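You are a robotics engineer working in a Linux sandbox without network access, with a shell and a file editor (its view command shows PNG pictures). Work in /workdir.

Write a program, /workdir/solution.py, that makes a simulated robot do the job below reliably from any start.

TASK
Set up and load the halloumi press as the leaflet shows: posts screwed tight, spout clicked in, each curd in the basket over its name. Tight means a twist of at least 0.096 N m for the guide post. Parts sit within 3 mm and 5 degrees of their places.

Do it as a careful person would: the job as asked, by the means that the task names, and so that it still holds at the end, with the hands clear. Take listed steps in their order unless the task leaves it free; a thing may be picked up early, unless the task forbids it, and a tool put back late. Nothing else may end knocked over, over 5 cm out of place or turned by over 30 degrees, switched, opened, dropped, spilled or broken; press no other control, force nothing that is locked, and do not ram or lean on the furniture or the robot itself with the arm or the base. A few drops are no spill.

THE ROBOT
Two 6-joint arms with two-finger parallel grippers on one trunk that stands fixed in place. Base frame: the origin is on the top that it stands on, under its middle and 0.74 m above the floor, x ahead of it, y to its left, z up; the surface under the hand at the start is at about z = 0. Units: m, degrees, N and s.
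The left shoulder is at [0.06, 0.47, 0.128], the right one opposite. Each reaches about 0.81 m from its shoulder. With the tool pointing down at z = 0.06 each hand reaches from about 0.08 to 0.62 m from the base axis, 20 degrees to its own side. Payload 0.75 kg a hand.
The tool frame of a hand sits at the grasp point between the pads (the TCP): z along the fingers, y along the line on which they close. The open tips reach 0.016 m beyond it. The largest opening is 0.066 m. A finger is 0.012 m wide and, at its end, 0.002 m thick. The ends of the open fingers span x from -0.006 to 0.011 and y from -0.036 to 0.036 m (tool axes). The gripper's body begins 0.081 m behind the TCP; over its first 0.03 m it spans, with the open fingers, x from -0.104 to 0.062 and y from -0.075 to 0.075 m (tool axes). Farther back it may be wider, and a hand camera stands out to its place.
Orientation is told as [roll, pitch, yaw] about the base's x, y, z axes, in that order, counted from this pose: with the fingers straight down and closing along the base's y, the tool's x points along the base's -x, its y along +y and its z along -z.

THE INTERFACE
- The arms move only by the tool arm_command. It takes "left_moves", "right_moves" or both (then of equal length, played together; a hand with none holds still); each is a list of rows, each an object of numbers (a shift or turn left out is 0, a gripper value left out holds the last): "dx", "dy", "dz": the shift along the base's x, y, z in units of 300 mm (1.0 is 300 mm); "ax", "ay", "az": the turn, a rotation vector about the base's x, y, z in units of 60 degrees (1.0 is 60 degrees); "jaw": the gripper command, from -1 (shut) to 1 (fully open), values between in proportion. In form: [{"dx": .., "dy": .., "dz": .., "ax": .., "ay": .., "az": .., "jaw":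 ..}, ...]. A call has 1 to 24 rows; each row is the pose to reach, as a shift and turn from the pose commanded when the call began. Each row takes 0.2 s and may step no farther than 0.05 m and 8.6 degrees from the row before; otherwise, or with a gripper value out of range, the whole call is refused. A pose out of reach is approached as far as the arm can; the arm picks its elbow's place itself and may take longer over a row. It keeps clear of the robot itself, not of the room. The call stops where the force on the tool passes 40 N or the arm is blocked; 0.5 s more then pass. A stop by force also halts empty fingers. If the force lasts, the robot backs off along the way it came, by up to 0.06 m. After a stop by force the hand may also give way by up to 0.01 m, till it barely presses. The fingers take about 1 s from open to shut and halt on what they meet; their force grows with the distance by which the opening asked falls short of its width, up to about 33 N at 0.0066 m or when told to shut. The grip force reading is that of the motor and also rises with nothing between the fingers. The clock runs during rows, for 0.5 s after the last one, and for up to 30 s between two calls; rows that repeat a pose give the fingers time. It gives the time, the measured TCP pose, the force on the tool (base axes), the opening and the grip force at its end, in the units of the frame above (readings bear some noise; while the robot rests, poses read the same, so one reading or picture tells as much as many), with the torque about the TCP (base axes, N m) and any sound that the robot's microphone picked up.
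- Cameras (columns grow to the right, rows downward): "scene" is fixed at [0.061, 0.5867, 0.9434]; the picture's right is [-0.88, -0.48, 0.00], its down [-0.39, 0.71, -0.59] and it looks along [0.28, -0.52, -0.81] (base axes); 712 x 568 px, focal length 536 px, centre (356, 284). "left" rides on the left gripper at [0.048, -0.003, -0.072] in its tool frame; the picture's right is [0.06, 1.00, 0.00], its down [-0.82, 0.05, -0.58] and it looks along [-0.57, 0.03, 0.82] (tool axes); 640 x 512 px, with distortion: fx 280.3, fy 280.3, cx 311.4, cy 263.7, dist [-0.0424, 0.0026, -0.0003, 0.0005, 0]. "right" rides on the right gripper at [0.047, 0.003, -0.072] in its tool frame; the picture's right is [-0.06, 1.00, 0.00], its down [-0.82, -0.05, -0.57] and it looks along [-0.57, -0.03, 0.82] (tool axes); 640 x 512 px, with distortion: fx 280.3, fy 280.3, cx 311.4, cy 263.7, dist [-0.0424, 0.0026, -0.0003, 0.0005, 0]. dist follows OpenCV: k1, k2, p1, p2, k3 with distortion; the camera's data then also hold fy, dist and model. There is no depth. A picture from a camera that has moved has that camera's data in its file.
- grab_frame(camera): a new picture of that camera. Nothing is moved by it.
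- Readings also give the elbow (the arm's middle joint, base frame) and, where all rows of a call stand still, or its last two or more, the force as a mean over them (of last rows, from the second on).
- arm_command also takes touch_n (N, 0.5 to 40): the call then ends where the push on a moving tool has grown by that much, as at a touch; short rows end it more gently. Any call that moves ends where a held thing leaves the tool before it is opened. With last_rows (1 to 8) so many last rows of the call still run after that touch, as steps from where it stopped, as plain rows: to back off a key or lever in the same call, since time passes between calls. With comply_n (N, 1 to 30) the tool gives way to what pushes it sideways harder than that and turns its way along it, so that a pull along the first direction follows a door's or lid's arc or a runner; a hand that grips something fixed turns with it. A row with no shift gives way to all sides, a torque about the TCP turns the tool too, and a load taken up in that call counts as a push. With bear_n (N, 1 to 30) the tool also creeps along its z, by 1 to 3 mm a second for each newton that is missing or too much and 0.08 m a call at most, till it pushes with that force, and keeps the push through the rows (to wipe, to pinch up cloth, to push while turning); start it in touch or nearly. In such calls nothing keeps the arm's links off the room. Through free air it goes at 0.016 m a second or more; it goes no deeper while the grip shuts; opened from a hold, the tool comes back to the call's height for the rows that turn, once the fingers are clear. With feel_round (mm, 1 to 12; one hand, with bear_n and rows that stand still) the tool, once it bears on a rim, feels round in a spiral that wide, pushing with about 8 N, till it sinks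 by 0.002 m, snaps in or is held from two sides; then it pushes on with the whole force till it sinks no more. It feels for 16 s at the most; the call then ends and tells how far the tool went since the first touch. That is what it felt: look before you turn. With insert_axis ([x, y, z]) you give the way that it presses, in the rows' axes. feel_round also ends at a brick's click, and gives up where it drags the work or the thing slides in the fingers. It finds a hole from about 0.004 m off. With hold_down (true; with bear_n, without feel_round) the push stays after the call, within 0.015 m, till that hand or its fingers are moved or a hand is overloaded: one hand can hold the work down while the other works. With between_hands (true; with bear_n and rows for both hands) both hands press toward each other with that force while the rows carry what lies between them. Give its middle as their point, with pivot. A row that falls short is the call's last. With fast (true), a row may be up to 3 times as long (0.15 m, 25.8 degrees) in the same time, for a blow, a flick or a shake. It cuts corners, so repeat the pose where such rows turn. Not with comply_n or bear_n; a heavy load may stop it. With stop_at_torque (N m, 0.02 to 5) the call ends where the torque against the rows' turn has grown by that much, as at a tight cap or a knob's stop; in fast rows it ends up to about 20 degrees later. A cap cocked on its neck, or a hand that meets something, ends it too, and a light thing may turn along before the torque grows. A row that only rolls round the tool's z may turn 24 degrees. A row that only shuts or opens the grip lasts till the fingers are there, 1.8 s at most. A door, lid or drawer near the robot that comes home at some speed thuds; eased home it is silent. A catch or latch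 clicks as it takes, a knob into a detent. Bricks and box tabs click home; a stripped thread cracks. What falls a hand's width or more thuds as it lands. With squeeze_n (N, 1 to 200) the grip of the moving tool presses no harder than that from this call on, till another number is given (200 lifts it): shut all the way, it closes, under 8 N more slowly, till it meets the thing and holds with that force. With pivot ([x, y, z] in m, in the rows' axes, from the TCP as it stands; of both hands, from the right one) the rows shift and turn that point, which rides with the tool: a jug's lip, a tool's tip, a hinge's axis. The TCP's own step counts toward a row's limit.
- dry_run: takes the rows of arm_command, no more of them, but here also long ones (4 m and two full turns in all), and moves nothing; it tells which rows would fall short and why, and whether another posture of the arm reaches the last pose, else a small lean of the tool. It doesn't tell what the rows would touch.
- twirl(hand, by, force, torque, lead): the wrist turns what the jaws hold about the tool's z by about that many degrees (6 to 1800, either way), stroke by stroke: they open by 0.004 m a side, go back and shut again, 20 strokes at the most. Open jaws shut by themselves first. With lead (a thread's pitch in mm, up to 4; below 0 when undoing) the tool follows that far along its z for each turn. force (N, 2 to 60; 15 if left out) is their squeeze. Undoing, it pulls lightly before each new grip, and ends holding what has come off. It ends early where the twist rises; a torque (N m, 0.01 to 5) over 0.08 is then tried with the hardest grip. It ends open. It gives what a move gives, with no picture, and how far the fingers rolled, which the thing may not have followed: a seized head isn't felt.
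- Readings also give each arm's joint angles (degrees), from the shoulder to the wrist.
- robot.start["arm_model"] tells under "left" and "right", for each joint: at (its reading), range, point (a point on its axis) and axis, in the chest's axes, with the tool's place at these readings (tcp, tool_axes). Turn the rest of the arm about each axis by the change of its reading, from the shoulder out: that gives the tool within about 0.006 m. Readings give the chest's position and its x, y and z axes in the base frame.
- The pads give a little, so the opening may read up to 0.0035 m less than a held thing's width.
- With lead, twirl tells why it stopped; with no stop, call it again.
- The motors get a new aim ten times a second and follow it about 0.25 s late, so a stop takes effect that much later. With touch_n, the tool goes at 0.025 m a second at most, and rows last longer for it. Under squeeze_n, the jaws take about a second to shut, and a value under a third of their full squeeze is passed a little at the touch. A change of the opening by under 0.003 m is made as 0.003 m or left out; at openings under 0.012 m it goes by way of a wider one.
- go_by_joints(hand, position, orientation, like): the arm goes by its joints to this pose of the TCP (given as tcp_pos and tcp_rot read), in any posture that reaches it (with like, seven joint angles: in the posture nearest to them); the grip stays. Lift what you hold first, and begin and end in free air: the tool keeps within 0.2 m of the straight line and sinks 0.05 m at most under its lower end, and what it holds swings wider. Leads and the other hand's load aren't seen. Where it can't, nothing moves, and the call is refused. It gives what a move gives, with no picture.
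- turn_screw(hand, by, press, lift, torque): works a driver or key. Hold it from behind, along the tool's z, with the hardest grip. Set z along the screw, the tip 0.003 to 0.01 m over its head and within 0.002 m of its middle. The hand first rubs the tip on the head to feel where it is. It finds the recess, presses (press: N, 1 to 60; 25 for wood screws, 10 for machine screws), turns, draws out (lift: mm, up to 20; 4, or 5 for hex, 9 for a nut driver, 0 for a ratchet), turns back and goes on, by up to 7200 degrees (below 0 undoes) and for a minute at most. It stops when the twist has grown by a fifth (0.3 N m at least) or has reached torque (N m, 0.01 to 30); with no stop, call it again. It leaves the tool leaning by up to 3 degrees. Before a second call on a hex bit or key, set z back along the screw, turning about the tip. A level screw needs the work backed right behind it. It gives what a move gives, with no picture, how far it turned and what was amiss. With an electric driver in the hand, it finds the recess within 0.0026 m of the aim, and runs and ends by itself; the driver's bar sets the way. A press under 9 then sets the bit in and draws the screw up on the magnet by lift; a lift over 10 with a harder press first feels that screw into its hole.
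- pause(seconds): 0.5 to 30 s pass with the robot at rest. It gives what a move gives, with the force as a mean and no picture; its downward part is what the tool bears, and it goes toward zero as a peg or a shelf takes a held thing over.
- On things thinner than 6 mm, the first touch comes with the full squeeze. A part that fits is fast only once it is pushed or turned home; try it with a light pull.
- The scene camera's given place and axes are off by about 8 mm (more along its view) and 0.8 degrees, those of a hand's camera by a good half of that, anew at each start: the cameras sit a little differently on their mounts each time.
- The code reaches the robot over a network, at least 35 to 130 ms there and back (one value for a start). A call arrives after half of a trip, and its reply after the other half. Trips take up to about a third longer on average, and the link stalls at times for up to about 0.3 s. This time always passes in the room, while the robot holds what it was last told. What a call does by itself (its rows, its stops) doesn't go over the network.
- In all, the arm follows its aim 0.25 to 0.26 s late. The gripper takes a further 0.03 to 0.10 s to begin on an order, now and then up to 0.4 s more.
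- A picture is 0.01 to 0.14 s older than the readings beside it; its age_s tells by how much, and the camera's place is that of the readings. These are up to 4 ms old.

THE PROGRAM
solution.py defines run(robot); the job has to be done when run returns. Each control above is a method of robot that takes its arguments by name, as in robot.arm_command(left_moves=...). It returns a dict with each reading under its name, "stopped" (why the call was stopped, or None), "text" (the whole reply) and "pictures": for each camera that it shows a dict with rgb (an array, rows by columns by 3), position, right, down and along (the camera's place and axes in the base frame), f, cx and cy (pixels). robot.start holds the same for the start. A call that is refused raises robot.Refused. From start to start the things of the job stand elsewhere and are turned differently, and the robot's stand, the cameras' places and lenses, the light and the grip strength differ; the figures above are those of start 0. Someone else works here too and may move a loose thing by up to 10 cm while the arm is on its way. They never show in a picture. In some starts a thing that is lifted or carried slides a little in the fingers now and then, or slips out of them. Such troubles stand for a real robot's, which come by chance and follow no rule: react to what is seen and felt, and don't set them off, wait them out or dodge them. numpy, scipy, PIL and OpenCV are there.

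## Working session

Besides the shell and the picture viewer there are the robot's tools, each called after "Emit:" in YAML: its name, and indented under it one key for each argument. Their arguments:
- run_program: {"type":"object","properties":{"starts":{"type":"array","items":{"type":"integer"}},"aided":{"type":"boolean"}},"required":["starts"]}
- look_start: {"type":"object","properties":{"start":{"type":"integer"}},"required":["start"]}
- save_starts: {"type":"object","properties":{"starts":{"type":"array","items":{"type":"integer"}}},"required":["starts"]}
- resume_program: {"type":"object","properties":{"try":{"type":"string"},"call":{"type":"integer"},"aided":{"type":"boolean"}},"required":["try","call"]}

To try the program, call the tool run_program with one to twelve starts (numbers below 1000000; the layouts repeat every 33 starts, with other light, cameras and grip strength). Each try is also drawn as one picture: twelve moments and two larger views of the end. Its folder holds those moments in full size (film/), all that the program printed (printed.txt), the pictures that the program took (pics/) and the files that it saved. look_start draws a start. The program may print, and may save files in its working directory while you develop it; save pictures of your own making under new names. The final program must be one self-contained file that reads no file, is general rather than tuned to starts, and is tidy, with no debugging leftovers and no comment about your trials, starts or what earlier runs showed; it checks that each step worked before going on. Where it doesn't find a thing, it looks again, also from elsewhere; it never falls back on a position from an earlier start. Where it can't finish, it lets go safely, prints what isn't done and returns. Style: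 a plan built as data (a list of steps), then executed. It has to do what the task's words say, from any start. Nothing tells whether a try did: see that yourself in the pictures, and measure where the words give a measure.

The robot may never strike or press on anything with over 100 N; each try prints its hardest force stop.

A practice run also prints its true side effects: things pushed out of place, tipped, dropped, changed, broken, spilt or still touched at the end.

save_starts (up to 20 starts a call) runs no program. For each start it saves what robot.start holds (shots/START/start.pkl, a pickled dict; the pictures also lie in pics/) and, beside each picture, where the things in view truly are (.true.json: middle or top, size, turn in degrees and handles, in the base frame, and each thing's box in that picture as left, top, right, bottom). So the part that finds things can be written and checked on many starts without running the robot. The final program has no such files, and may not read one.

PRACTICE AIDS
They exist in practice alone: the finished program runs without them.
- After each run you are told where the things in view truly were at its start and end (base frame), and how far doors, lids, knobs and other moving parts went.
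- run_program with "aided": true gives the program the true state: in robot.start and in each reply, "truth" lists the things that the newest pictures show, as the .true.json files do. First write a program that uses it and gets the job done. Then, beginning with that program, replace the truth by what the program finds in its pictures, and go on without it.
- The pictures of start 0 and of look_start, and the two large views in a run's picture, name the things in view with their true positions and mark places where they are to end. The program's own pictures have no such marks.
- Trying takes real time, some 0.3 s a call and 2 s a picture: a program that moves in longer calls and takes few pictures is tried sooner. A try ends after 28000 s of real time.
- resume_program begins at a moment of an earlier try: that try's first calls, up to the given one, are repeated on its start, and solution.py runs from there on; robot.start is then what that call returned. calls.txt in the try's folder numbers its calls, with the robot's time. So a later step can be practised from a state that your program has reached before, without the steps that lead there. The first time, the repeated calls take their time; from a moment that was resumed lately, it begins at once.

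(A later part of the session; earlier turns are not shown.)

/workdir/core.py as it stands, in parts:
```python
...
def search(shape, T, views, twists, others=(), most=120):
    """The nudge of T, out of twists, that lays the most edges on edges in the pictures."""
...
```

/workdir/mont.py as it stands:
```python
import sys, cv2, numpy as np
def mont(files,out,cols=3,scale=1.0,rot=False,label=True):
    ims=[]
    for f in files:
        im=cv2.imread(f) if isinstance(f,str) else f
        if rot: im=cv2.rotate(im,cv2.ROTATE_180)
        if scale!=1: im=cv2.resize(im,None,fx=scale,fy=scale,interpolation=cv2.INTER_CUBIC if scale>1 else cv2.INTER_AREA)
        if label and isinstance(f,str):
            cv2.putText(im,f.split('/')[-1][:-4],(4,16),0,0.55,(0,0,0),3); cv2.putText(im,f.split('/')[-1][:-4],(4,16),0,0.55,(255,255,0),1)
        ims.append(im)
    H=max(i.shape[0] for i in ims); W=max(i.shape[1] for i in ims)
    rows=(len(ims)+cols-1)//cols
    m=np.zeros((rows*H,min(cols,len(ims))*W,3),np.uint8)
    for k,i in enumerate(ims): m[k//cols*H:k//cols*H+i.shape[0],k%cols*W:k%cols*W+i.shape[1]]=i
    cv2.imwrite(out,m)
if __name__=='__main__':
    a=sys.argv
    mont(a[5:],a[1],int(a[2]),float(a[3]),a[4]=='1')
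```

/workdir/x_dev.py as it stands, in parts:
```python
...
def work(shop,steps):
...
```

```bash
cd /workdir && cut -c1-230 runs/026_start0/log.txt; echo; echo; cut -c1-200 runs/026_start3/log.txt | head -150
```

```text
[57] calibrated 0.16
[65] {99: 'plain', 33: 'mint', -33: 'plain', -99: 'chilli'} [('plain', False), ('plain', False), ('chilli', False), ('mint', False)]
[65] === STEP 0 Step(kind='post', seat=(0, 157, 86), yaw=0.0, fastening='screw')
[65] SAVED 
[65] post  [ 602.6 -537.    12.9] right tilt 39/54 pinch [ 0.  0. 45.] cost 7.2 -> [425.6 110.6  86. ] final
[70]     refit post found 0.68 moved [ 1.5  3.6  0.  -0.   0.   0.4]
[70]       merit 0.77
[72]     settle [ 1.1  0.5 -0.9] -> [ 0.5  0.2  0.1 -0.2  0.1  0. ] in 1
[73]     refit post found 0.47 moved [ 1.1  1.6  0.  -0.   0.   0.3]
[73]       merit 0.50
[75]     settle [-0.4 -0.8 -1.9] -> [ 0.1  0.3 -0.5  0.3 -0.3 -0. ] in 1
[76]     grip w 16.6 f 32.8 F [-2.4 -0.1 -0.1] M [0.0, 0.01, -0.04]
[78]     fit_in_hand post found 0.68 moved [ 0.7 -0.3 -0.8  0.  -2.3 -0.1]
[83]     fit_in_hand post found 0.70 moved [-0.1  0.5 -1.4 -0.   0.2 -0.1]
[83]     follow_board board found 0.77 moved [-0.8 -0.5  0.   0.  -0.  -0. ]
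[83]       board at [425.9 -46.9   0. ] 0.39
[90]     settle [  0.7  -0.8 -12. ] -> [ 0.2  0.5  1.  -0.  -0.1  0. ] in 7
[96]     lower to 0: 1.2 lateral [-0.1  0.7  0.6 -0.3  0.5 -0.   0.5  0.   0.3  0.  -0.2 -0.4] z [-1.1 -2.8 -0.2 -1.2 -3.2 -5.2] rot [-0.1  0.4  0.1] w 17.0 f 33.4 F [0.6 3.4 1. ] M [-0.01, 0.0, 0.02]
[106] TROUBLE step 0 post the left arm has no straight way there
[106] post  [ 368.3 -507.2   13.1] right tilt 34/60 pinch [ 0.  0. 75.] cost 8.5 -> [424.9 110.1  86. ] final
[111]     refit post found 0.95 moved [ 0.  -0.1  0.  -0.  -0.   0.1]
[111]       merit 1.04
[113]     settle [ 0.2 -0.7 -0.6] -> [-0.4  0.4  0.3  0.5 -0.   0. ] in 1
[114]     refit post found 0.88 moved [-0.1  0.   0.  -0.  -0.  -0. ]
[114]       merit 0.95
[116]     settle [ 0.1 -0.1 -2.7] -> [-0.1 -0.1  0.2  0.  -0.  -0.1] in 1
[117]     grip w 16.6 f 33.1 F [-0.5 -0.9  0.2] M [0.12, -0.06, 0.02]
[119]     fit_in_hand post found 0.91 moved [-1.7  0.5 -1.1  0.1  1.1 -0.2]
[119] TROUBLE step 0 post the right arm has no clear way
[121]     fit_in_hand post found 0.90 moved [ 0.1  0.1  0.3 -0.   0.3 -0. ]
[122]     settle [ -0.7   0.9 -10.2] -> [-0.1 -0.3 -0.1  0.   0.   0. ] in 1
[124]     lower to 0: 0.1 lateral [-0.6 -0.1 -0.  -0.2] z [-0.3 -0.1] rot [ 0.  -0.3 -0. ] w 16.6 f 32.6 F [ 2.4 -1.2 -0.6] M [0.08, 0.17, 0.03]
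[127] post  [ 368.3 -507.    13.2] right tilt 34/60 pinch [ 0.  0. 75.] cost 8.5 -> [424.9 110.1  86. ] final
[130]     refit post found 0.96 moved [ 2.9  1.7  0.  -0.  -0.  -1. ]
[130]       merit 1.04
[132]     settle [-1.2 -0.6 -0.8] -> [-0.   0.1 -0.7  0.1 -0.2 -0.1] in 1
[133]     refit post found 0.89 moved [-0.  -0.3  0.  -0.  -0.  -0. ]
[133]       merit 0.97
[135]     settle [-0.6  0.8 -0.9] -> [ 0.4 -0.6 -0.8 -0.4 -0.4 -0.2] in 1
[136]     grip w 16.6 f 32.8 F [ 1.6 -0.9  0.4] M [0.03, 0.09, -0.01]
[138]     fit_in_hand post found 0.88 moved [-2.2  0.5 -0.1  0.   0.7 -0.1]
[138] TROUBLE step 0 post the right arm has no clear way
[140]     fit_in_hand post found 0.86 moved [-0.3 -0.2 -0.6 -0.   0.2 -0.1]
[142]     settle [ -0.2   1.3 -11. ] -> [-0.4 -0.2 -0.2  0.2  0.2 -0. ] in 2
[144]     lower to 0: 0.3 lateral [-0.4  0.7  0.5 -0.2] z [ 0.1 -0.3] rot [ 0.1 -0.2 -0.1] w 16.6 f 33.4 F [ 0.4  0.5 -0.7] M [0.01, 0.12, -0.04]


[57] calibrated 0.17
[65] {99: 'plain', 33: 'mint', -33: 'plain', -99: 'chilli'} [('plain', False), ('mint', False), ('chilli', False), ('plain', False)]
[65] === STEP 0 Step(kind='post', seat=(0, 157, 86), yaw=0.0, fastening='screw')
[65] SAVED 
[65] post  [ 481.  -440.8   12.8] right tilt 34/60 pinch [ 0.  0. 45.] cost 7.3 -> [473.   58.7  86. ] final
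[70]     refit post found 0.96 moved [ 0.1  1.5  0.   0.  -0.  -0.1]
[70]       merit 1.11
[73]     settle [ 0.5 -1.2 -0.3] -> [-0.7 -0.2 -0.   0.1  0.2 -0.2] in 2
[74]     refit post found 0.95 moved [ 0.1  0.   0.   0.  -0.   0. ]
[74]       merit 1.09
[79]     settle [-0.2  0.8 -1.1] -> [ 0.8  0.2 -0.6 -0.3  0.4  0.1] in 4
[80]     grip w 16.6 f 32.9 F [-3.1 -1.5  0. ] M [-0.07, -0.05, -0.04]
[82]     fit_in_hand post found 0.82 moved [ 0.   0.6 -0.8 -0.   0.2  0.1]
[87]     fit_in_hand post found 0.84 moved [ 0.7 -0.2 -0.1 -0.4 -0.4 -0.2]
[87]     follow_board board found 0.57 moved [-0.8 -0.1 -0.  -0.   0.  -0. ]
[87]       board at [467.4 -98.3  -0. ] -1.77
[88]     settle [ 0.1  0.9 -8.8] -> [ 0.   0.5 -0.1 -0.1 -0.1  0.1] in 1
[93]     lower to 0: 3.7 lateral [ 0.7  0.4  0.8 -0.4  1.  -0.2  0.4 -0.   0.  -0.3] z [ 0.9 -2.7 -1.8 -3.7 -5.7] rot [0.1 0.2 0.4] w 17.0 f 32.9 F [-2.4 -6.6  1. ] M [-0.09, 0.01, 0.11]
[105]     follow_board board found 0.53 moved [0.7 0.9 0.  0.  0.  0. ]
[105]       board at [468.1 -97.4  -0. ] -1.76
[105]     refit post found 0.87 moved [ 1.4  0.5  0.3  0.   0.  -0. ]
[105]       merit 0.89
[108]     settle [ 0.5  0.6 -0.7] -> [-0.2 -0.   1.2 -0.3  0.1 -0.1] in 2
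[109]     stroke w 38.1 f 0.1 F [ 7.4 -6.7  0.9] M [0.12, 0.13, 0.06] lag [-0.05, -0.25, -0.06, -0.59, 0.14, 0.49] off [-1.6 -1.1  2.7]
[110]     stroke w 38.1 f 0.1 F [-10.1   5.8  -2.8] M [0.05, -0.01, 0.1] lag [0.09, 0.53, -0.8, -0.22, 0.56, 0.18] off [ 0.8 -0.4 -0.4]
[114]     follow_board board found 0.77 moved [1.7 0.6 0.  0.  0.  0. ]
[114]       board at [469.9 -96.8   0. ] -1.73
[114]     refit post found 0.77 moved [-1.6 -0.5  0.1  0.   0.  -0. ]
[114]       merit 0.74
[118]     settle [ 0.8 -0.8  2.3] -> [ 0.1  0.5  0.5  0.1 -0.1  0.1] in 3
[119]     grip w 16.6 f 33.0 F [ 1.1  0.  -0.3] M [-0.08, -0.05, -0.04]
[120]     stroke w 16.6 f 33.1 F [  9.  -10.   -0.2] M [0.13, 0.02, 0.1] lag [0.33, -0.1, -0.09, -0.68, 0.42, 1.01] off [0.7 2.  0.6]
[121]     stroke w 16.6 f 33.2 F [-11.    5.5  -1.9] M [0.13, 0.03, 0.11] lag [0.47, 0.5, -0.86, -0.24, 0.77, 0.41] off [2.9 2.5 0.2]
[125]     follow_board board found 0.73 moved [-0.4  0.5 -0.  -0.   0.  -0. ]
[125]       board at [469.5 -96.3  -0. ] -1.74
[125]     refit post found 0.72 moved [ 0.6  0.2 -0.3  0.   0.   0. ]
[125]       merit 0.67
[127]     settle [-0.3  0.9  1.6] -> [-0.3 -0.5  0.8 -0.3  0.1 -0.2] in 1
[128]     grip w 17.0 f 33.0 F [ 6.  -8.2 -0.6] M [0.18, -0.04, 0.05]
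[129]     stroke w 17.0 f 33.2 F [ 8.5 -9.4 -0.5] M [0.1, -0.08, 0.07] lag [0.36, -0.13, -0.17, -0.52, 0.53, 0.75] off [1.1 2.4 1.3]
[130]     stroke w 17.0 f 32.9 F [-12.1   6.6  -0.6] M [0.13, -0.13, 0.14] lag [0.6, 0.12, -0.33, -0.22, 0.03, 0.6] off [4.7 3.3 1.2]
[134]     follow_board board found 0.68 moved [-1.2  0.8 -0.  -0.  -0.  -0. ]
[134]       board at [468.3 -95.5  -0. ] -1.76
[134]     refit post found 0.72 moved [-0.6  0.1 -0.4  0.   0.  -0. ]
[134]       merit 0.72
[137]     settle [ 1.1 -0.4  2.5] -> [ 0.4 -0.  -0.4  0.1  0.3  0. ] in 2
[138]     grip w 16.6 f 33.5 F [ 1.  -0.7 -0.2] M [0.16, 0.07, 0.01]
[139]     stroke w 16.6 f 32.5 F [ 9.6 -9.6  1.7] M [0.2, 0.03, 0.05] lag [0.38, -0.02, -0.21, -0.76, 0.67, 0.64] off [0.8 2.3 0.2]
[140]     stroke w 16.6 f 32.8 F [-10.9   4.6  -1. ] M [0.08, -0.03, 0.16] lag [0.49, 0.43, -0.75, -0.01, 0.53, 0.09] off [ 3.8  3.  -0.1]
[144]     follow_board board found 0.73 moved [-0.5  0.8 -0.  -0.   0.   0. ]
[144]       board at [467.8 -94.7  -0.1] -1.76
[144]     refit post found 0.77 moved [-0.8 -0.2 -0.5  0.   0.   0. ]
[144]       merit 0.72
[146]     settle [ 0.6 -0.7  1.9] -> [ 0.1  0.1  0.1 -0.1  0.1  0.2] in 1
[147]     grip w 16.6 f 32.9 F [ 2.  -2.8  1.3] M [0.14, -0.07, -0.02]
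[148]     stroke w 16.6 f 33.1 F [ 7.7 -8.3  0.5] M [0.07, 0.09, 0.06] lag [0.36, -0.19, -0.01, -0.69, 0.54, 1.03] off [0.4 2.6 0.7]
[149]     stroke w 17.0 f 32.5 F [-13.8   7.3   0. ] M [0.08, -0.24, 0.15] lag [0.44, -0.18, 0.32, -0.24, -0.41, 0.61] off [3.2 2.5 0.7]
[153]     follow_board board found 0.76 moved [-0.5  1.3 -0.  -0.  -0.  -0. ]
[153]       board at [467.3 -93.4  -0.1] -1.77
[153]     refit post found 0.71 moved [ 0.5  0.2 -0.4  0.   0.   0. ]
[153]       merit 0.70
[155]     settle [0.  0.7 1.3] -> [ 0.  -0.2 -0.4 -0.5  0.2 -0. ] in 1
[156]     grip w 17.0 f 33.2 F [-0.7  1.4  0. ] M [0.14, -0.07, -0.03]
[157]     stroke w 17.0 f 33.1 F [  8.6 -10.1  -0.3] M [0.17, -0.06, 0.06] lag [0.23, -0.17, 0.09, 0.13, 0.5, -0.01] off [ 0.5  3.1 -0.1]
[158]     stroke w 17.0 f 32.8 F [-13.6   7.9  -0.7] M [0.0, -0.14, 0.12] lag [0.63, 0.41, -0.54, -0.41, 0.18, 0.61] off [ 4.8  2.8 -0. ]
[162]     follow_board board found 0.77 moved [-0.9  1.5 -0.  -0.  -0.  -0. ]
[162]       board at [466.4 -91.9  -0.1] -1.81
[162]     refit post found 0.73 moved [-0.9 -0.  -0.2  0.   0.   0. ]
[162]       merit 0.71
[164]     settle [-0.3  0.9  2.1] -> [-0.2  0.1 -0.2  0.1 -0.1 -0. ] in 1
[165]     grip w 16.6 f 33.4 F [ 2.5 -3.6  0.1] M [0.11, 0.18, 0.09]
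[166]     stroke w 16.6 f 32.9 F [  8.8 -10.6   0.9] M [0.12, 0.01, 0.06] lag [0.32, -0.08, -0.11, -0.39, 0.72, 0.69] off [ 0.5  2.8 -0.1]
[167]     stroke w 16.6 f 32.8 F [-10.8   4.1  -2.5] M [0.01, -0.06, 0.13] lag [0.59, 0.41, -0.53, -0.16, 0.37, 0.38] off [ 4.3  3.4 -0.7]
[171]     follow_board board found 0.75 moved [-0.7  0.8 -0.  -0.  -0.  -0. ]
[171]       board at [465.7 -91.   -0.1] -1.83
[171]     refit post found 0.74 moved [-0.2 -0.  -0.5  0.   0.   0. ]
[171]       merit 0.69
[173]     settle [-0.7  0.9  3.2] -> [-0.3  0.6 -0.2  0.1  0.1  0. ] in 1
[174]     grip w 16.6 f 32.8 F [ 6.2 -7.2  1.9] M [0.09, 0.09, -0.02]
[175]     stroke w 16.6 f 32.7 F [  9.8 -11.4  -0.2] M [0.18, 0.0, 0.03] lag [0.26, -0.35, 0.25, -0.06, 0.12, 0.16] off [0.6 2.9 1.4]
[176]     stroke w 17.0 f 33.2 F [-12.8   6.1  -1.5] M [-0.02, -0.06, 0.1] lag [0.54, 0.16, -0.36, -0.24, -0.23, 0.31] off [5.2 2.3 1.2]
[180]     follow_board board found 0.71 moved [-1.6  1.7 -0.  -0.  -0.  -0. ]
[180]       board at [464.1 -89.3  -0.2] -1.85
[180]     refit post found 0.75 moved [-0.4  0.1 -0.6  0.   0.  -0. ]
[180]       merit 0.71
[182]     settle [-0.3  1.3  2.5] -> [-0.6 -0.   0.4 -0.3  0.1 -0.3] in 1
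[183]     grip w 17.0 f 33.2 F [ 1.8 -3.5 -0.3] M [0.17, -0.05, -0.01]
[184]     stroke w 17.0 f 32.9 F [ 7.9 -9.3  0.5] M [0.16, -0.02, 0.08] lag [0.38, -0.14, 0.02, -0.58, 0.36, 0.72] off [1.  2.7 0.5]
[185]     stroke w 17.0 f 33.2 F [-10.8   4.7  -1.9] M [0.1, -0.19, 0.11] lag [0.51, -0.02, 0.02, 0.01, -0.33, 0.27] off [4.6 3.2 0.2]
[189]     follow_board board found 0.71 moved [-0.7  1.2 -0.  -0.  -0.  -0. ]
[189]       board at [463.4 -88.1  -0.2] -1.85
[189]     refit post found 0.74 moved [-0.7 -0.1 -0.2 -0.  -0.  -0. ]
[189]       merit 0.70
[193]     settle [0.4 0.2 1.8] -> [ 0.1 -0.6 -0.7  0.1  0.3 -0.1] in 3
[194]     grip w 16.6 f 33.2 F [-1.1  1.8 -1.1] M [0.1, 0.12, -0.06]
[195]     stroke w 16.6 f 33.2 F [ 4.9 -6.5  1.7] M [0.12, 0.0, 0.08] lag [0.27, -0.18, 0.24, -0.33, 0.17, 0.21] off [ 0.3  2.5 -0.4]
[196]     stroke w 17.0 f 32.9 F [-11.    5.6  -1.2] M [0.07, -0.04, 0.28] lag [0.55, 0.06, -0.07, -0.05, -0.04, 0.38] off [ 4.1  3.6 -0.1]
[200]     follow_board board found 0.72 moved [-0.7  0.9 -0.  -0.  -0.  -0. ]
[200]       board at [462.7 -87.2  -0.2] -1.87
[200]     refit post found 0.69 moved [-0.2 -0.  -0.4  0.   0.  -0. ]
[200]       merit 0.69
[204]     settle [0.2 0.  2.7] -> [ 0.1  0.1 -1.2  0.1  0.  -0.1] in 3
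[205]     grip w 16.6 f 32.6 F [ 4.  -5.7  4.2] M [0.14, 0.17, 0.04]
[206]     stroke w 17.0 f 33.5 F [ 6.3 -6.5  1. ] M [0.13, 0.04, 0.17] lag [0.32, 0.08, -0.04, -0.48, 0.3, 0.83] off [ 1.1  2.  -1.1]
[207]     stroke w 16.6 f 32.9 F [-11.    3.9  -2.7] M [0.02, -0.05, 0.19] lag [0.46, 0.31, -0.46, 0.3, 0.51, 0.28] off [ 3.3  3.8 -1.1]
[210]     follow_board board found 0.45 moved [ 0.9 -2.   0.   0.   0.   0.1]
[210]       board at [463.6 -89.1  -0.1] -1.79
[210]     refit post found 0.40 moved [-3.7  1.  -1.7 -3.   3.4  0. ]
[210]       merit 0.34
[223]     follow_board board found 0.47 moved [ 0.9 -0.9  0.1  0.   0.   0. ]
[223]       board at [464.5 -90.   -0.1] -1.75
[223]     refit post found 0.42 moved [-3.6  1.7  1.3 -0.2  3.3  0. ]
[223]       merit 0.38
[233] TROUBLE step 0 post the post doesn't sit in its place
[279]    !! stops so far: 1, the hardest at 49 N
[279]    !! stopped in row 8 (left hand): the force on the tool passed its limit at 49 N (the readings are from after the stop); the commanded pose is now the measured one
[279] TROUBLE step 0 post the left arm was stopped: stopped in row 8 (left hand): the force on the tool passed its limit at 49 N (the readings are from after the stop); the commanded pose is now the m
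[280]    !! stops so far: 1, the hardest at 49 N
[282]    !! stops so far: 1, the hardest at 49 N
[283]    !! stops so far: 1, the hardest at 49 N
[284]    !! stops so far: 1, the hardest at 49 N
[286]    !! stops so far: 1, the hardest at 49 N
[287]    !! stops so far: 1, the hardest at 49 N
[288]    !! stops so far: 1, the hardest at 49 N
[289]    !! stops so far: 1, the hardest at 49 N
[291]    !! stops so far: 1, the hardest at 49 N
[292]    !! stops so far: 1, the hardest at 49 N
[293]    !! stops so far: 1, the hardest at 49 N
[294]    !! stops so far: 1, the hardest at 49 N
[296]    !! stops so far: 1, the hardest at 49 N
[297]    !! stops so far: 1, the hardest at 49 N
[298]    !! stops so far: 1, the hardest at 49 N
[299]    !! stops so far: 2, the hardest at 49 N
[299]    !! stopped in row 11 (left hand): the force on the tool passed its limit at 41 N (the readings are from after the stop); the commanded pose is now the measured one
[299] TROUBLE step 0 post the left arm was stopped: stopped in row 11 (left hand): the force on the tool passed its limit at 41 N (the readings are from after the stop); the commanded pose is now the 
```

View /workdir/runs/026_start3/film.png

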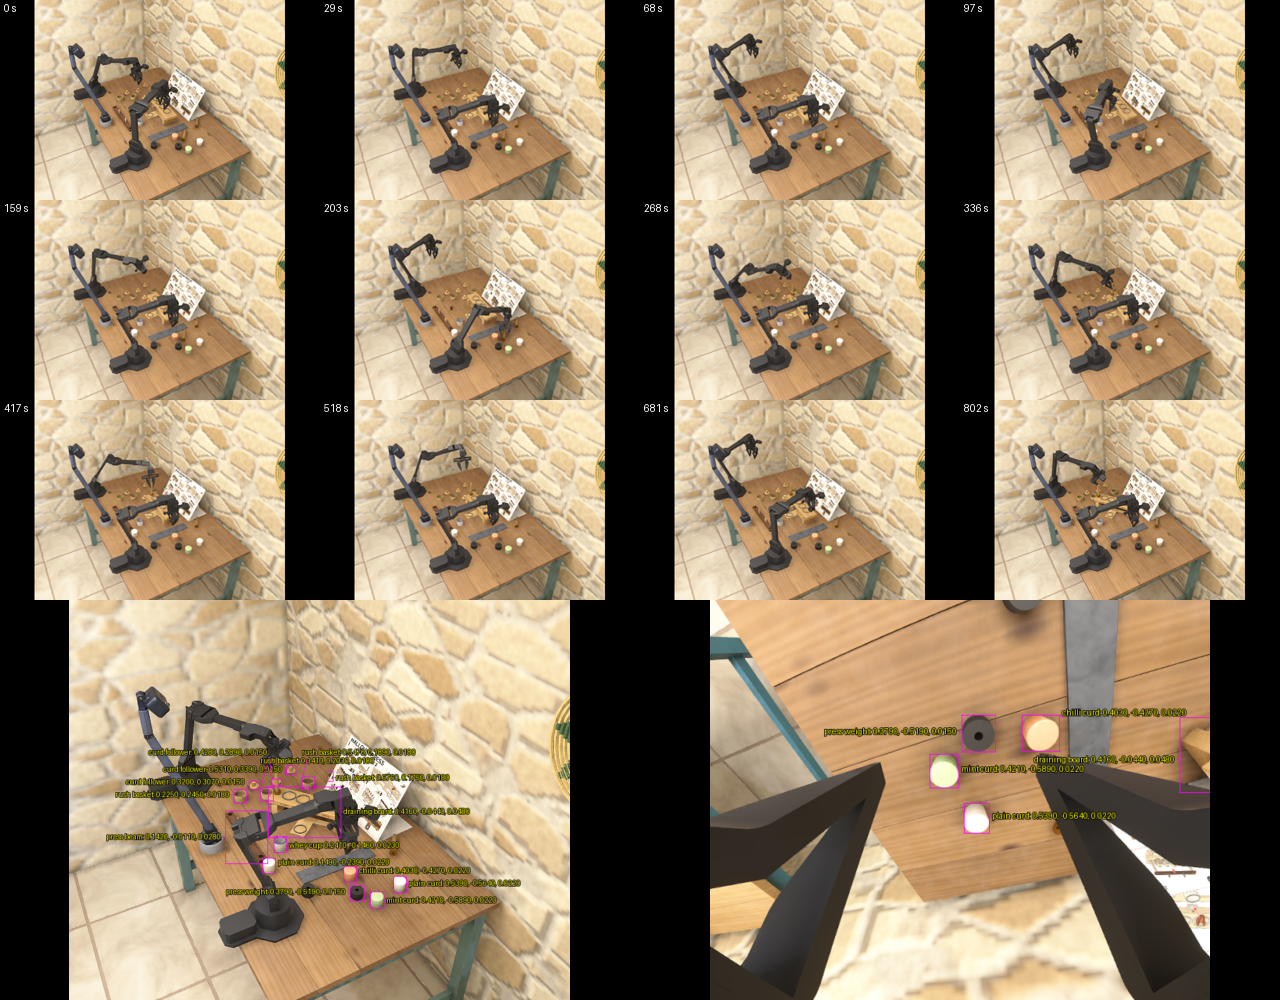

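```bash
cd /workdir && grep -v "settle\|merit\|board at\|stops so far" runs/026_start1/log.txt | awk '/stroke/{n++; if(n%1==0) printf "%s %s%s%s | ", $1,$12,$13,$14; next} /grip w/{next} {print substr($0,1,170)}' | sed 's/  */ /g' | tail -n +12 | cut -c1-200 | head -120
```

```text
[98] refit post found 0.74 moved [-1.4 -1.7 -0. 0. -0. 1.5]
[100] refit post found 0.63 moved [ 0.1 -0.2 -0. 0. 0. 0.2]
[104] fit_in_hand post found 0.69 moved [ 2. 0.1 -1.5 -0.2 -0.4 -0. ]
[110] fit_in_hand post found 0.75 moved [-0.3 0. -0. -0.1 -0.2 -0. ]
[110] follow_board board found 0.85 moved [-1.1 -0.2 -0. -0. -0. -0. ]
[119] lower to 0: 6.0 lateral [-0.6 0.4 0.9 0.3 0.1 0.7 0. 0.7] z [-3.1 -0.3 -4.2 -6. ] rot [ 0.4 0.2 -0.1] w 16.9 f 33.2 F [ 3.1 -1.2 5.8] M [0.0, 0.32, -0
[127] follow_board board found 0.83 moved [ 0.2 0.6 0. 0. -0. 0. ]
[127] refit post found 0.65 moved [-0.1 0.1 -0. 0. -0. 0. ]
[130] [-0.02,0.07,0.11] | [131] M[0.03,-0.07, | [132] [0.02,0.05,0.09] | [133] M[0.05,-0.11, | [138] follow_board board found 0.80 moved [-0.4 0.1 -0. -0. -0. 0. ]
[138] refit post found 0.64 moved [ 0. -0.1 0. 0. -0. 0. ]
[141] M[0.07,-0.02, | [142] [-0.09,-0.18,0.09] | [143] M[0.1,0.06, | [144] M[0.07,0.12, | [149] follow_board board found 0.82 moved [-1. 0.1 -0. -0. -0. 0. ]
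[149] refit post found 0.71 moved [-0.5 -0.1 -0.1 0. -0. 0. ]
[152] M[0.17,0.09, | [153] [0.14,0.06,0.1] | [154] M[-0.01,-0.3, | [155] M[-0.13,-0.28, | [160] follow_board board found 0.81 moved [-0.7 -0.3 0. 0. -0. 0.1]
[160] refit post found 0.70 moved [ 0.4 -0.2 -0.1 0. -0. 0. ]
[165] M[0.09,0.24, | [166] M[0.05,0.02, | [167] [-0.01,-0.31,0.12] | [168] [0.21,-0.03,0.15] | [173] follow_board board found 0.82 moved [-0.3 -0.1 0. -0. -0. 0.1]
[173] refit post found 0.63 moved [ 0.1 -0.1 -0.2 0. -0. 0. ]
[178] [0.01,0.03,0.12] | [179] [-0.04,-0.17,0.09] | [180] [-0.02,-0.26,0.13] | [181] M[0.13,0.1, | [186] follow_board board found 0.81 moved [ 0.5 0.7 -0. -0. 0. 0.1]
[186] refit post found 0.64 moved [-0.1 -0.2 -0.2 0. -0. 0. ]
[190] [-0.04,-0.18,0.11] | [191] [0.07,0.2,0.28] | [192] M[-0.09,-0.08, | [193] [-0.12,-0.06,0.34] | [198] follow_board board found 0.80 moved [ 1.7 0.4 0. -0. 0. 0. ]
[198] refit post found 0.67 moved [ 0.3 0. -0.2 0. -0. 0. ]
[203] M[0.02,-0.08, | [204] [0.01,-0.12,0.27] | [205] M[0.06,-0.04, | [206] M[0.08,-0.02, | [209] follow_board board found 0.79 moved [ 1.2 -0.7 0. 0. -0. 0. ]
[209] refit post found 0.72 moved [-1.4 -1.6 -1.1 -0.3 0.2 0. ]
[209] place post [-1.8 -1.8 -1.1 -0.3 0.3 0. ] False
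[221] follow_board board found 0.76 moved [-0.4 0.4 0. 0. -0. -0.1]
[221] refit post found 0.59 moved [-0.7 -1. -0.4 0.7 -0.3 0. ]
[221] place post [-0.4 -0.2 -0.4 0.7 -0.3 0. ] True
[221] === STEP 1 Step(kind='post', seat=(0, -157, 86), yaw=0.0, fastening='screw')
[221] SAVED 
[221] post [ 376.1 -323.5 12.2] right tilt 34/60 pinch [ 0. 0. 45.] cost 7.3 -> [484.3 -95.8 86. ] final
[227] refit post found 0.95 moved [ 0.2 0.7 0. 0. -0. -0.1]
[231] refit post found 0.89 moved [-0.4 -0.3 0. 0. -0. 0. ]
[236] fit_in_hand post found 0.79 moved [-0.4 0.1 -0.6 0. 0.4 0. ]
[241] fit_in_hand post found 0.80 moved [ 1.1 0.5 -1.1 0.3 -0.5 -0.4]
[241] follow_board board found 0.77 moved [-0.4 1.1 0.1 -0. -0. -0. ]
[248] lower to 0: 3.7 lateral [ 0.2 -0.3 -0.5 1. -0.1 0.2 -0.1 0.3 -0.1 0.3] z [-1.8 -0.6 -2.4 -3.7 -5.7] rot [-0.5 -0.1 -0.6] w 16.7 f 32.9 F [-3.8 -2.8 1.2] M
[256] follow_board board found 0.87 moved [ 0.2 0.4 0. 0. -0. 0. ]
[256] refit post found 0.79 moved [-0.5 -0.1 0.4 -0. -0. -0. ]
[258] [-0.05,0.08,0.08] | [259] [-0.02,0.01,0.09] | [263] follow_board board found 0.88 moved [ 0.1 -0.3 -0. 0. -0. 0. ]
[263] refit post found 0.72 moved [ 0.1 0. -0.3 0. -0. -0. ]
[269] M[-0.01,0.24, | [270] [0.12,-0.1,0.13] | [274] follow_board board found 0.88 moved [-0.3 -0.1 -0. 0. -0. 0. ]
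[274] refit post found 0.71 moved [ 0. -0. -0.4 0. -0. -0. ]
[278] [0.07,0.11,0.08] | [279] [0.19,0.07,0.13] | [283] follow_board board found 0.84 moved [ 0.2 0.1 -0. 0. -0. 0. ]
[283] refit post found 0.71 moved [-0.1 -0.1 -0.4 0. -0. -0. ]
[287] [-0.05,0.24,0.07] | [288] [0.08,0.12,0.12] | [292] follow_board board found 0.86 moved [-0.2 -0.3 -0. 0. -0. -0. ]
[292] refit post found 0.74 moved [ 0. 0.2 -0.5 0. -0. -0. ]
[296] M[0.2,-0.07, | [297] [0.13,-0.03,0.16] | [301] follow_board board found 0.85 moved [ 0.5 0.4 -0. 0. -0. -0. ]
[301] refit post found 0.70 moved [-0.2 -0.2 -0.4 0. -0. -0. ]
[304] M[-0.03,0.23, | [305] [-0.02,0.26,0.14] | [309] follow_board board found 0.85 moved [-0.1 -0.4 -0. 0. -0. 0. ]
[309] refit post found 0.74 moved [-0. 0.2 -0.6 0. -0. -0. ]
[314] M[-0.24,0.15, | [315] [0.21,0.13,0.15] | [319] follow_board board found 0.83 moved [-0.5 0.2 0. 0. -0. -0.1]
[319] refit post found 0.75 moved [ 0.1 -0.4 -0. 0. -0. -0. ]
[326] M[0.06,0.26, | [327] [0.28,-0.07,0.08] | [331] follow_board board found 0.86 moved [ 0.1 0. -0. 0. -0. -0.1]
[331] refit post found 0.70 moved [-0.1 -0. -0.5 0. -0. -0. ]
[334] [-0.1,0.31,0.08] | [335] [0.24,-0.15,0.03] | [339] follow_board board found 0.87 moved [ 1.3 0.8 0. 0. -0. -0.1]
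[339] refit post found 0.70 moved [-0.1 -0.3 -0.2 0. -0. -0. ]
[343] [-0.07,0.27,0.03] | [344] M[0.17,-0.02, | [348] follow_board board found 0.85 moved [-1.1 -1.1 -0.1 0. -0. 0.1]
[348] refit post found 0.74 moved [ 0.3 0.4 -0.7 -0. -0. -0. ]
[351] [0.0,0.14,0.25] | [352] M[0.08,-0.1, | [355] follow_board board found 0.73 moved [ 0.2 -0.5 -0. 0. 0. -0. ]
[355] refit post found 0.85 moved [-0.2 -0.7 -0.6 0.3 0.2 -0. ]
[355] place post [-0.4 -0.3 -0.6 0.4 0.2 -0. ] True
[355] === STEP 2 Step(kind='cup', seat=(-105, 0, 7.5), yaw=0.0, fastening='')
[355] SAVED 
[355] cup [283. -98.8 23. ] left tilt 24/24 pinch [-0. 0. 41.] cost 4.7 -> [370.7 55.6 7.3] final
[363] refit cup found 0.80 moved [ 0.7 -1.7 0. -0. -0. -0. ]
[366] refit cup found 0.74 moved [ 0.1 0.1 0. -0. -0. -0. ]
[370] fit_in_hand cup found 0.73 moved [ 0. 0.8 -0.9 -0. -0.4 0. ]
[373] fit_in_hand cup found 0.74 moved [-0.1 0.5 -0. -0.2 -0.1 0. ]
[373] follow_board board found 0.61 moved [ 0.3 -0.5 0.1 0. 0. -0. ]
[378] lower to 0: 0.5 lateral [-0. 0.6 -0.2 0.9 0.3 0.4 -0.4 0.2] z [-0.5 -3.1 -1.8 -2.5] rot [-0.1 -0.2 -0.4] w 49.0 f 9.0 F [0.1 0.6 0.1] M [-0.06, -0.11, 0.0
[382] follow_board board found 0.75 moved [-0.2 -0.2 0.1 0. 0. -0. ]
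[382] refit cup found 0.88 moved [-0.3 -0.8 1.9 -0. 0.3 -0. ]
[382] place cup [-0.4 -0.8 1.9 -0. 0.3 -0. ] True
[382] === STEP 3 Step(kind='spout', seat=(-50.8, 0, 68), yaw=180, fastening='click')
[382] SAVED 
[382] spout [365.5 452.7 8. ] left tilt 8/8 pinch [12. 0. 13.] cost 5.5 -> [424.9 57.8 68. ] final
[387] refit spout found 0.74 moved [ 0. 0. 0. 0. -0. -0.4]
[389] refit spout found 0.68 moved [ 0.8 0.4 0. 0. -0. -1.1]
[395] fit_in_hand spout found 0.59 moved [-1.7 0.5 -3.9 0.5 6.5 -0.7]
[399] fit_in_hand spout found 0.74 moved [ 1.9 0.2 1.1 -0.2 -5.9 0.2]
[399] follow_board board found 0.68 moved [ 0.1 -0.1 0. 0. -0. -0. ]
[408] lower to 8: 7.6 lateral [-0. -0.8 0.3 -0.1 0.6 -1.2 0.6 -0.8 0.2 -0.2] z [-2.9 -0.7 1.6 -0.8 -1.6] rot [-0.5 0.6 -0.2] w 22.8 f 33.6 F [ 2.6 -3. 1. ] M
[409] fit_in_hand spout found 0.77 moved [-0. -0.1 1.8 -0.4 -4.9 -0. ]
[409] follow_board board found 0.72 moved [ 0.9 -0.1 0. -0. 0. 0. ]
[415] lower to 0: 1.7 lateral [ 0.8 0.5 1.2 -0.4 1.3 0.3 1.7 0.2 2. 0.3] z [ 0.3 -1.5 -1.8 -3.9 -5.7] rot [-0.6 -0.5 -0. ] w 22.8 f 33.5 F [-1. -0.6 3.2] M
[416] press -10 [-0. -0.1 0.4 -0. 0. -0. ] w 22.8 f 32.8 F [-2.5 3.2 3.6] M [-0.12, -0.06, -0.07]
[417] press -15 [-0. -0.3 0.8 -0. 0.1 -0.1] w 22.8 f 33.1 F [ 4.9 -6.5 12.4] M [0.08, 0.1, -0.06]
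[418] press -20 [ 0. -0.4 0.8 -0.3 -0.1 0.1] w 22.8 f 33.2 F [-4. 4.4 8.9] M [-0.17, -0.14, -0.06]
[419] press -25 [-0.1 -0.6 1.1 0. -0.1 -0.3] w 22.8 f 32.7 F [-3.1 3.7 14.1] M [-0.25, -0.08, -0.06]
[420] !! heard: snap
[420] press -30 [ 0.3 -0.3 2.7 -0.2 -0.1 -0.2] w 22.8 f 33.0 F [ 1.6 -1.8 17.4] M [0.07, 0.0, 0.06]
[424] follow_board board found 0.64 moved [-0.7 0.1 -0. -0. -0. 0. ]
[424] refit spout found 0.86 moved [-0.2 -0.1 0.7 2.1 0.6 0. ]
[424] place spout [ 0.3 -0.2 0.5 -2.1 -0.5 0. ] False
[438] follow_board board found 0.57 moved [-0.1 -0.5 0.1 -0. -0. -0. ]
[438] refit spout found 0.68 moved [ 0.4 0.4 0.2 0.3 -0.5 0. ]
[438] place spout [-0.5 -0.5 0.4 -0.2 0.5 0. ] False
[453] TROUBLE step 3 spout the spout doesn't sit in its place
[453] spout [400. 56.2 75.7] left tilt 18/18 pinch [12. 0. 13.] cost 6.0 -> [424.4 57.1 67.7] final
[463] refit spout found 0.79 moved [-0.2 -0.8 -0. 0. -0. 0.1]
[466] refit spout found 0.77 moved [ 0.1 0.1 -0. 0. 0. 0. ]
[471] fit_in_hand spout found 0.58 moved [-1.1 0.2 -0.3 -0.5 -5.1 0.4]
[472] !! stopped in row 8 (left hand): the force on the tool passed its limit at 42 N (the readings are from after the stop); the commanded pose is now the measured on
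[472] TROUBLE step 3 spout the left arm was stopped: stopped in row 8 (left hand): the force on the tool passed its limit at 42 N (the readings are from after the stop); 
[474] !! left hand out of reach, approached as far as the arm can: row 1 (row 1: the arm can't take that pose from this posture; short by 0.0 m and 3.0 degrees)
[476] !! stopped in row 6 (left hand): the force on the tool passed its limit at 52 N (the readings are from after the stop); the commanded pose is now the measured on
[476] TROUBLE step 3 spout the left arm was stopped: stopped in row 6 (left hand): the force on the tool passed its limit at 52 N (the readings are from after the stop); 
```

```bash
cd /workdir && for s in 1 21; do grep "stroke\|STEP" runs/026_start$s/log.txt | python3 -c "
import sys,re
o=[]
for l in sys.stdin:
    if 'STEP' in l: o.append('\nSTEP'); continue
    m=re.search(r'M \[(.*?)\]',l).group(1).split(','); off=re.search(r'off \[(.*?)\]',l).group(1).split()
    o.append('%s(%s,%s)'%(m[2].strip(),off[0],off[1]))
print(' '.join(o))"; done; cd runs/026_start3/ov; python3 ../../../mont.py ../../../v/m.png 4 0.8 0 0114_board* 0114_post* 0200_board* 0200_post* 0210_board* 0210_post* 0223_board* 0223_post*
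```

```text
STEP 0.11(-0.6,0.4) 0.13(0.4,-0.) 0.09(-0.4,-0.3) 0.08(-0.5,-0.) 0.11(0.4,-0.) 0.09(0.3,-0.1) 0.09(0.3,-0.3) 0.11(1.1,-0.2) 0.13(-0.3,-0.8) 0.1(-0.6,-0.1) 0.08(-0.1,0.3) 0.13(0.6,0.3) 0.12(-0.1,-0.9) 0.13(0.1,-0.9) 0.12(-0.2,-0.6) 0.15(-0.1,-0.7) 0.12(0.7,-0.3) 0.09(0.5,-1.2) 0.13(-0.3,-1.9) 0.12(-0.8,-1.6) 0.11(0.4,-0.4) 0.28(0.,-0.5) 0.29(-0.3,0.7) 0.34(2.5,2.6) 0.34(-0.4,-1.3) 0.27(-1.,-0.1) 0.31(-0.,-0.2) 0.33(0.3,-0.4) 
STEP 0.08(-0.,-1.5) 0.09(0.9,-0.9) 0.09(-0.,-0.4) 0.13(0.2,-0.3) 0.08(0.3,-0.1) 0.13(0.6,-0.6) 0.07(0.7,0.1) 0.12(0.8,-0.5) 0.06(0.4,-0.2) 0.16(0.8,-0.5) 0.08(-0.2,-0.2) 0.14(0.2,0.1) 0.06(1.2,0.3) 0.15(0.9,-0.5) 0.06(-0.1,-0.2) 0.08(0.2,0.1) 0.08(0.4,0.5) 0.03(0.2,-0.4) 0.03(-0.2,-0.2) 0.28(0.1,0.6) 0.25(-0.7,-0.9) 0.29(-0.5,0.1) 
STEP 
STEP

STEP 0.06(0.3,-0.8) 0.1(0.4,-0.5) 0.07(-0.7,-0.2) 0.17(0.8,-0.5) 0.14(-0.4,0.1) 0.15(0.5,0.2) 0.08(0.1,-0.) 0.15(-0.2,0.1) 0.06(0.1,-0.4) 0.11(-0.1,-0.) 0.08(-0.1,-0.) 0.1(0.2,0.2) 0.07(0.3,-0.6) 0.17(-0.1,-0.8) 0.06(-0.1,-0.4) 0.16(-0.2,0.1) 0.1(-0.3,-0.4) 0.12(-0.1,-0.2) 0.06(-1.,-0.1) 0.13(-0.3,-0.1) 0.18(-1.1,0.6) 0.07(0.1,0.8) 0.23(-1.2,0.6) 0.3(-0.1,0.2) 0.2(-1.,0.8) 0.04(0.9,1.3) 
STEP 0.08(-1.,0.5) 0.08(1.4,0.8) 0.06(0.5,0.5) 0.08(-1.2,0.3) 0.14(-0.6,0.6) 0.1(-0.7,0.8) 0.13(0.1,1.) 0.09(0.9,1.1)
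```

View /workdir/v/m.png

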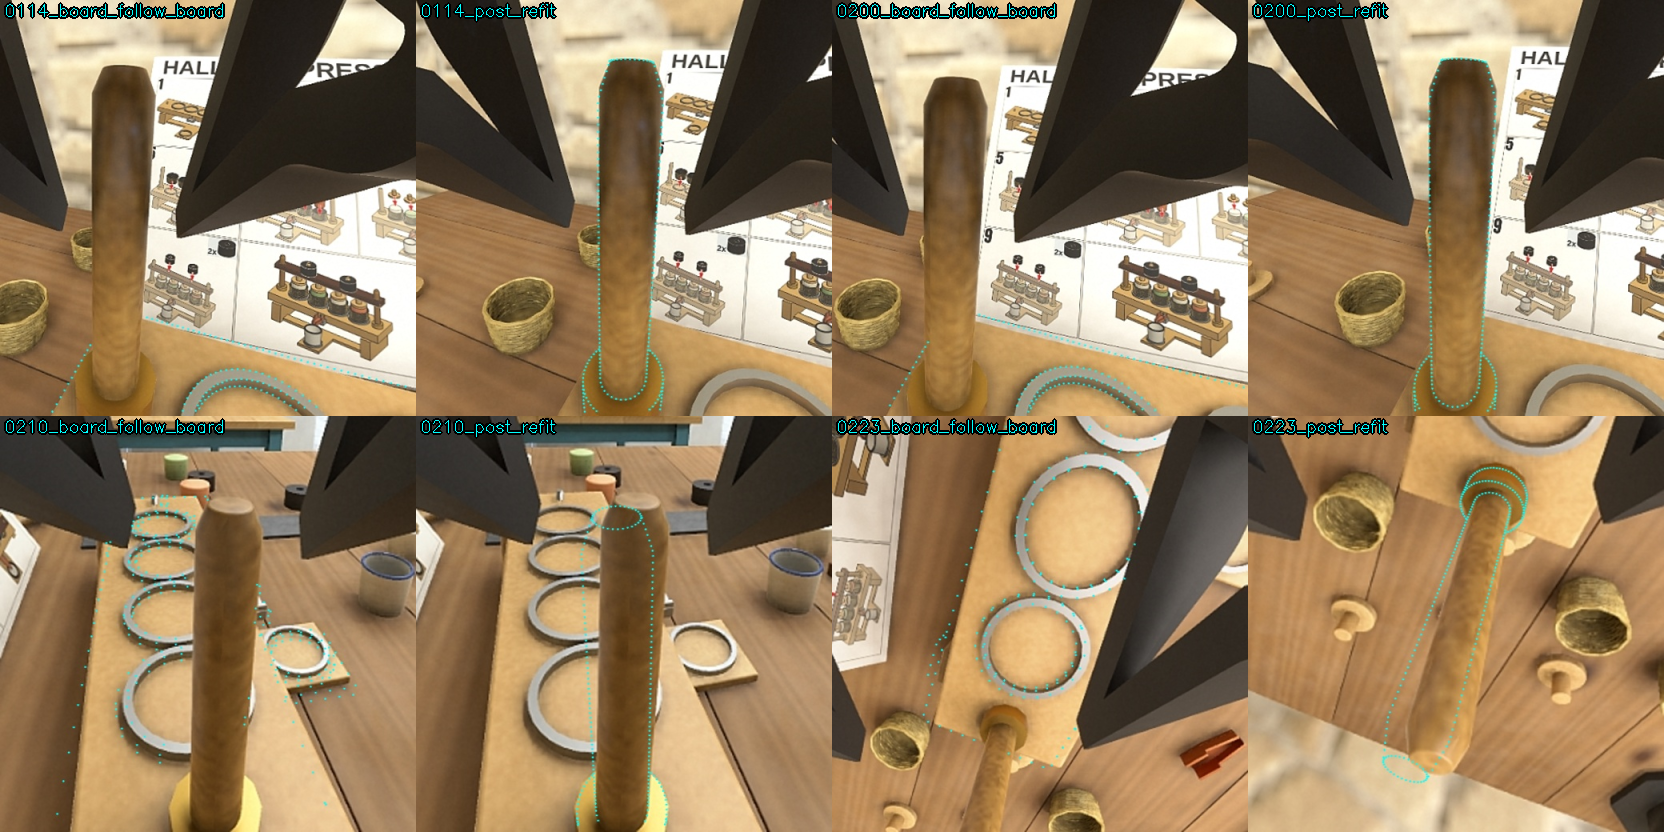

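```bash
cd /workdir
python3 mont.py v/m.png 4 0.8 0 runs/026_start0/ov/007*post* runs/026_start0/ov/0083_post* runs/026_start1/ov/0389_sp* runs/026_start1/ov/0395_sp* runs/026_start1/ov/0399_sp* runs/026_start1/ov/0409_sp*
```

```text
(no output)
```

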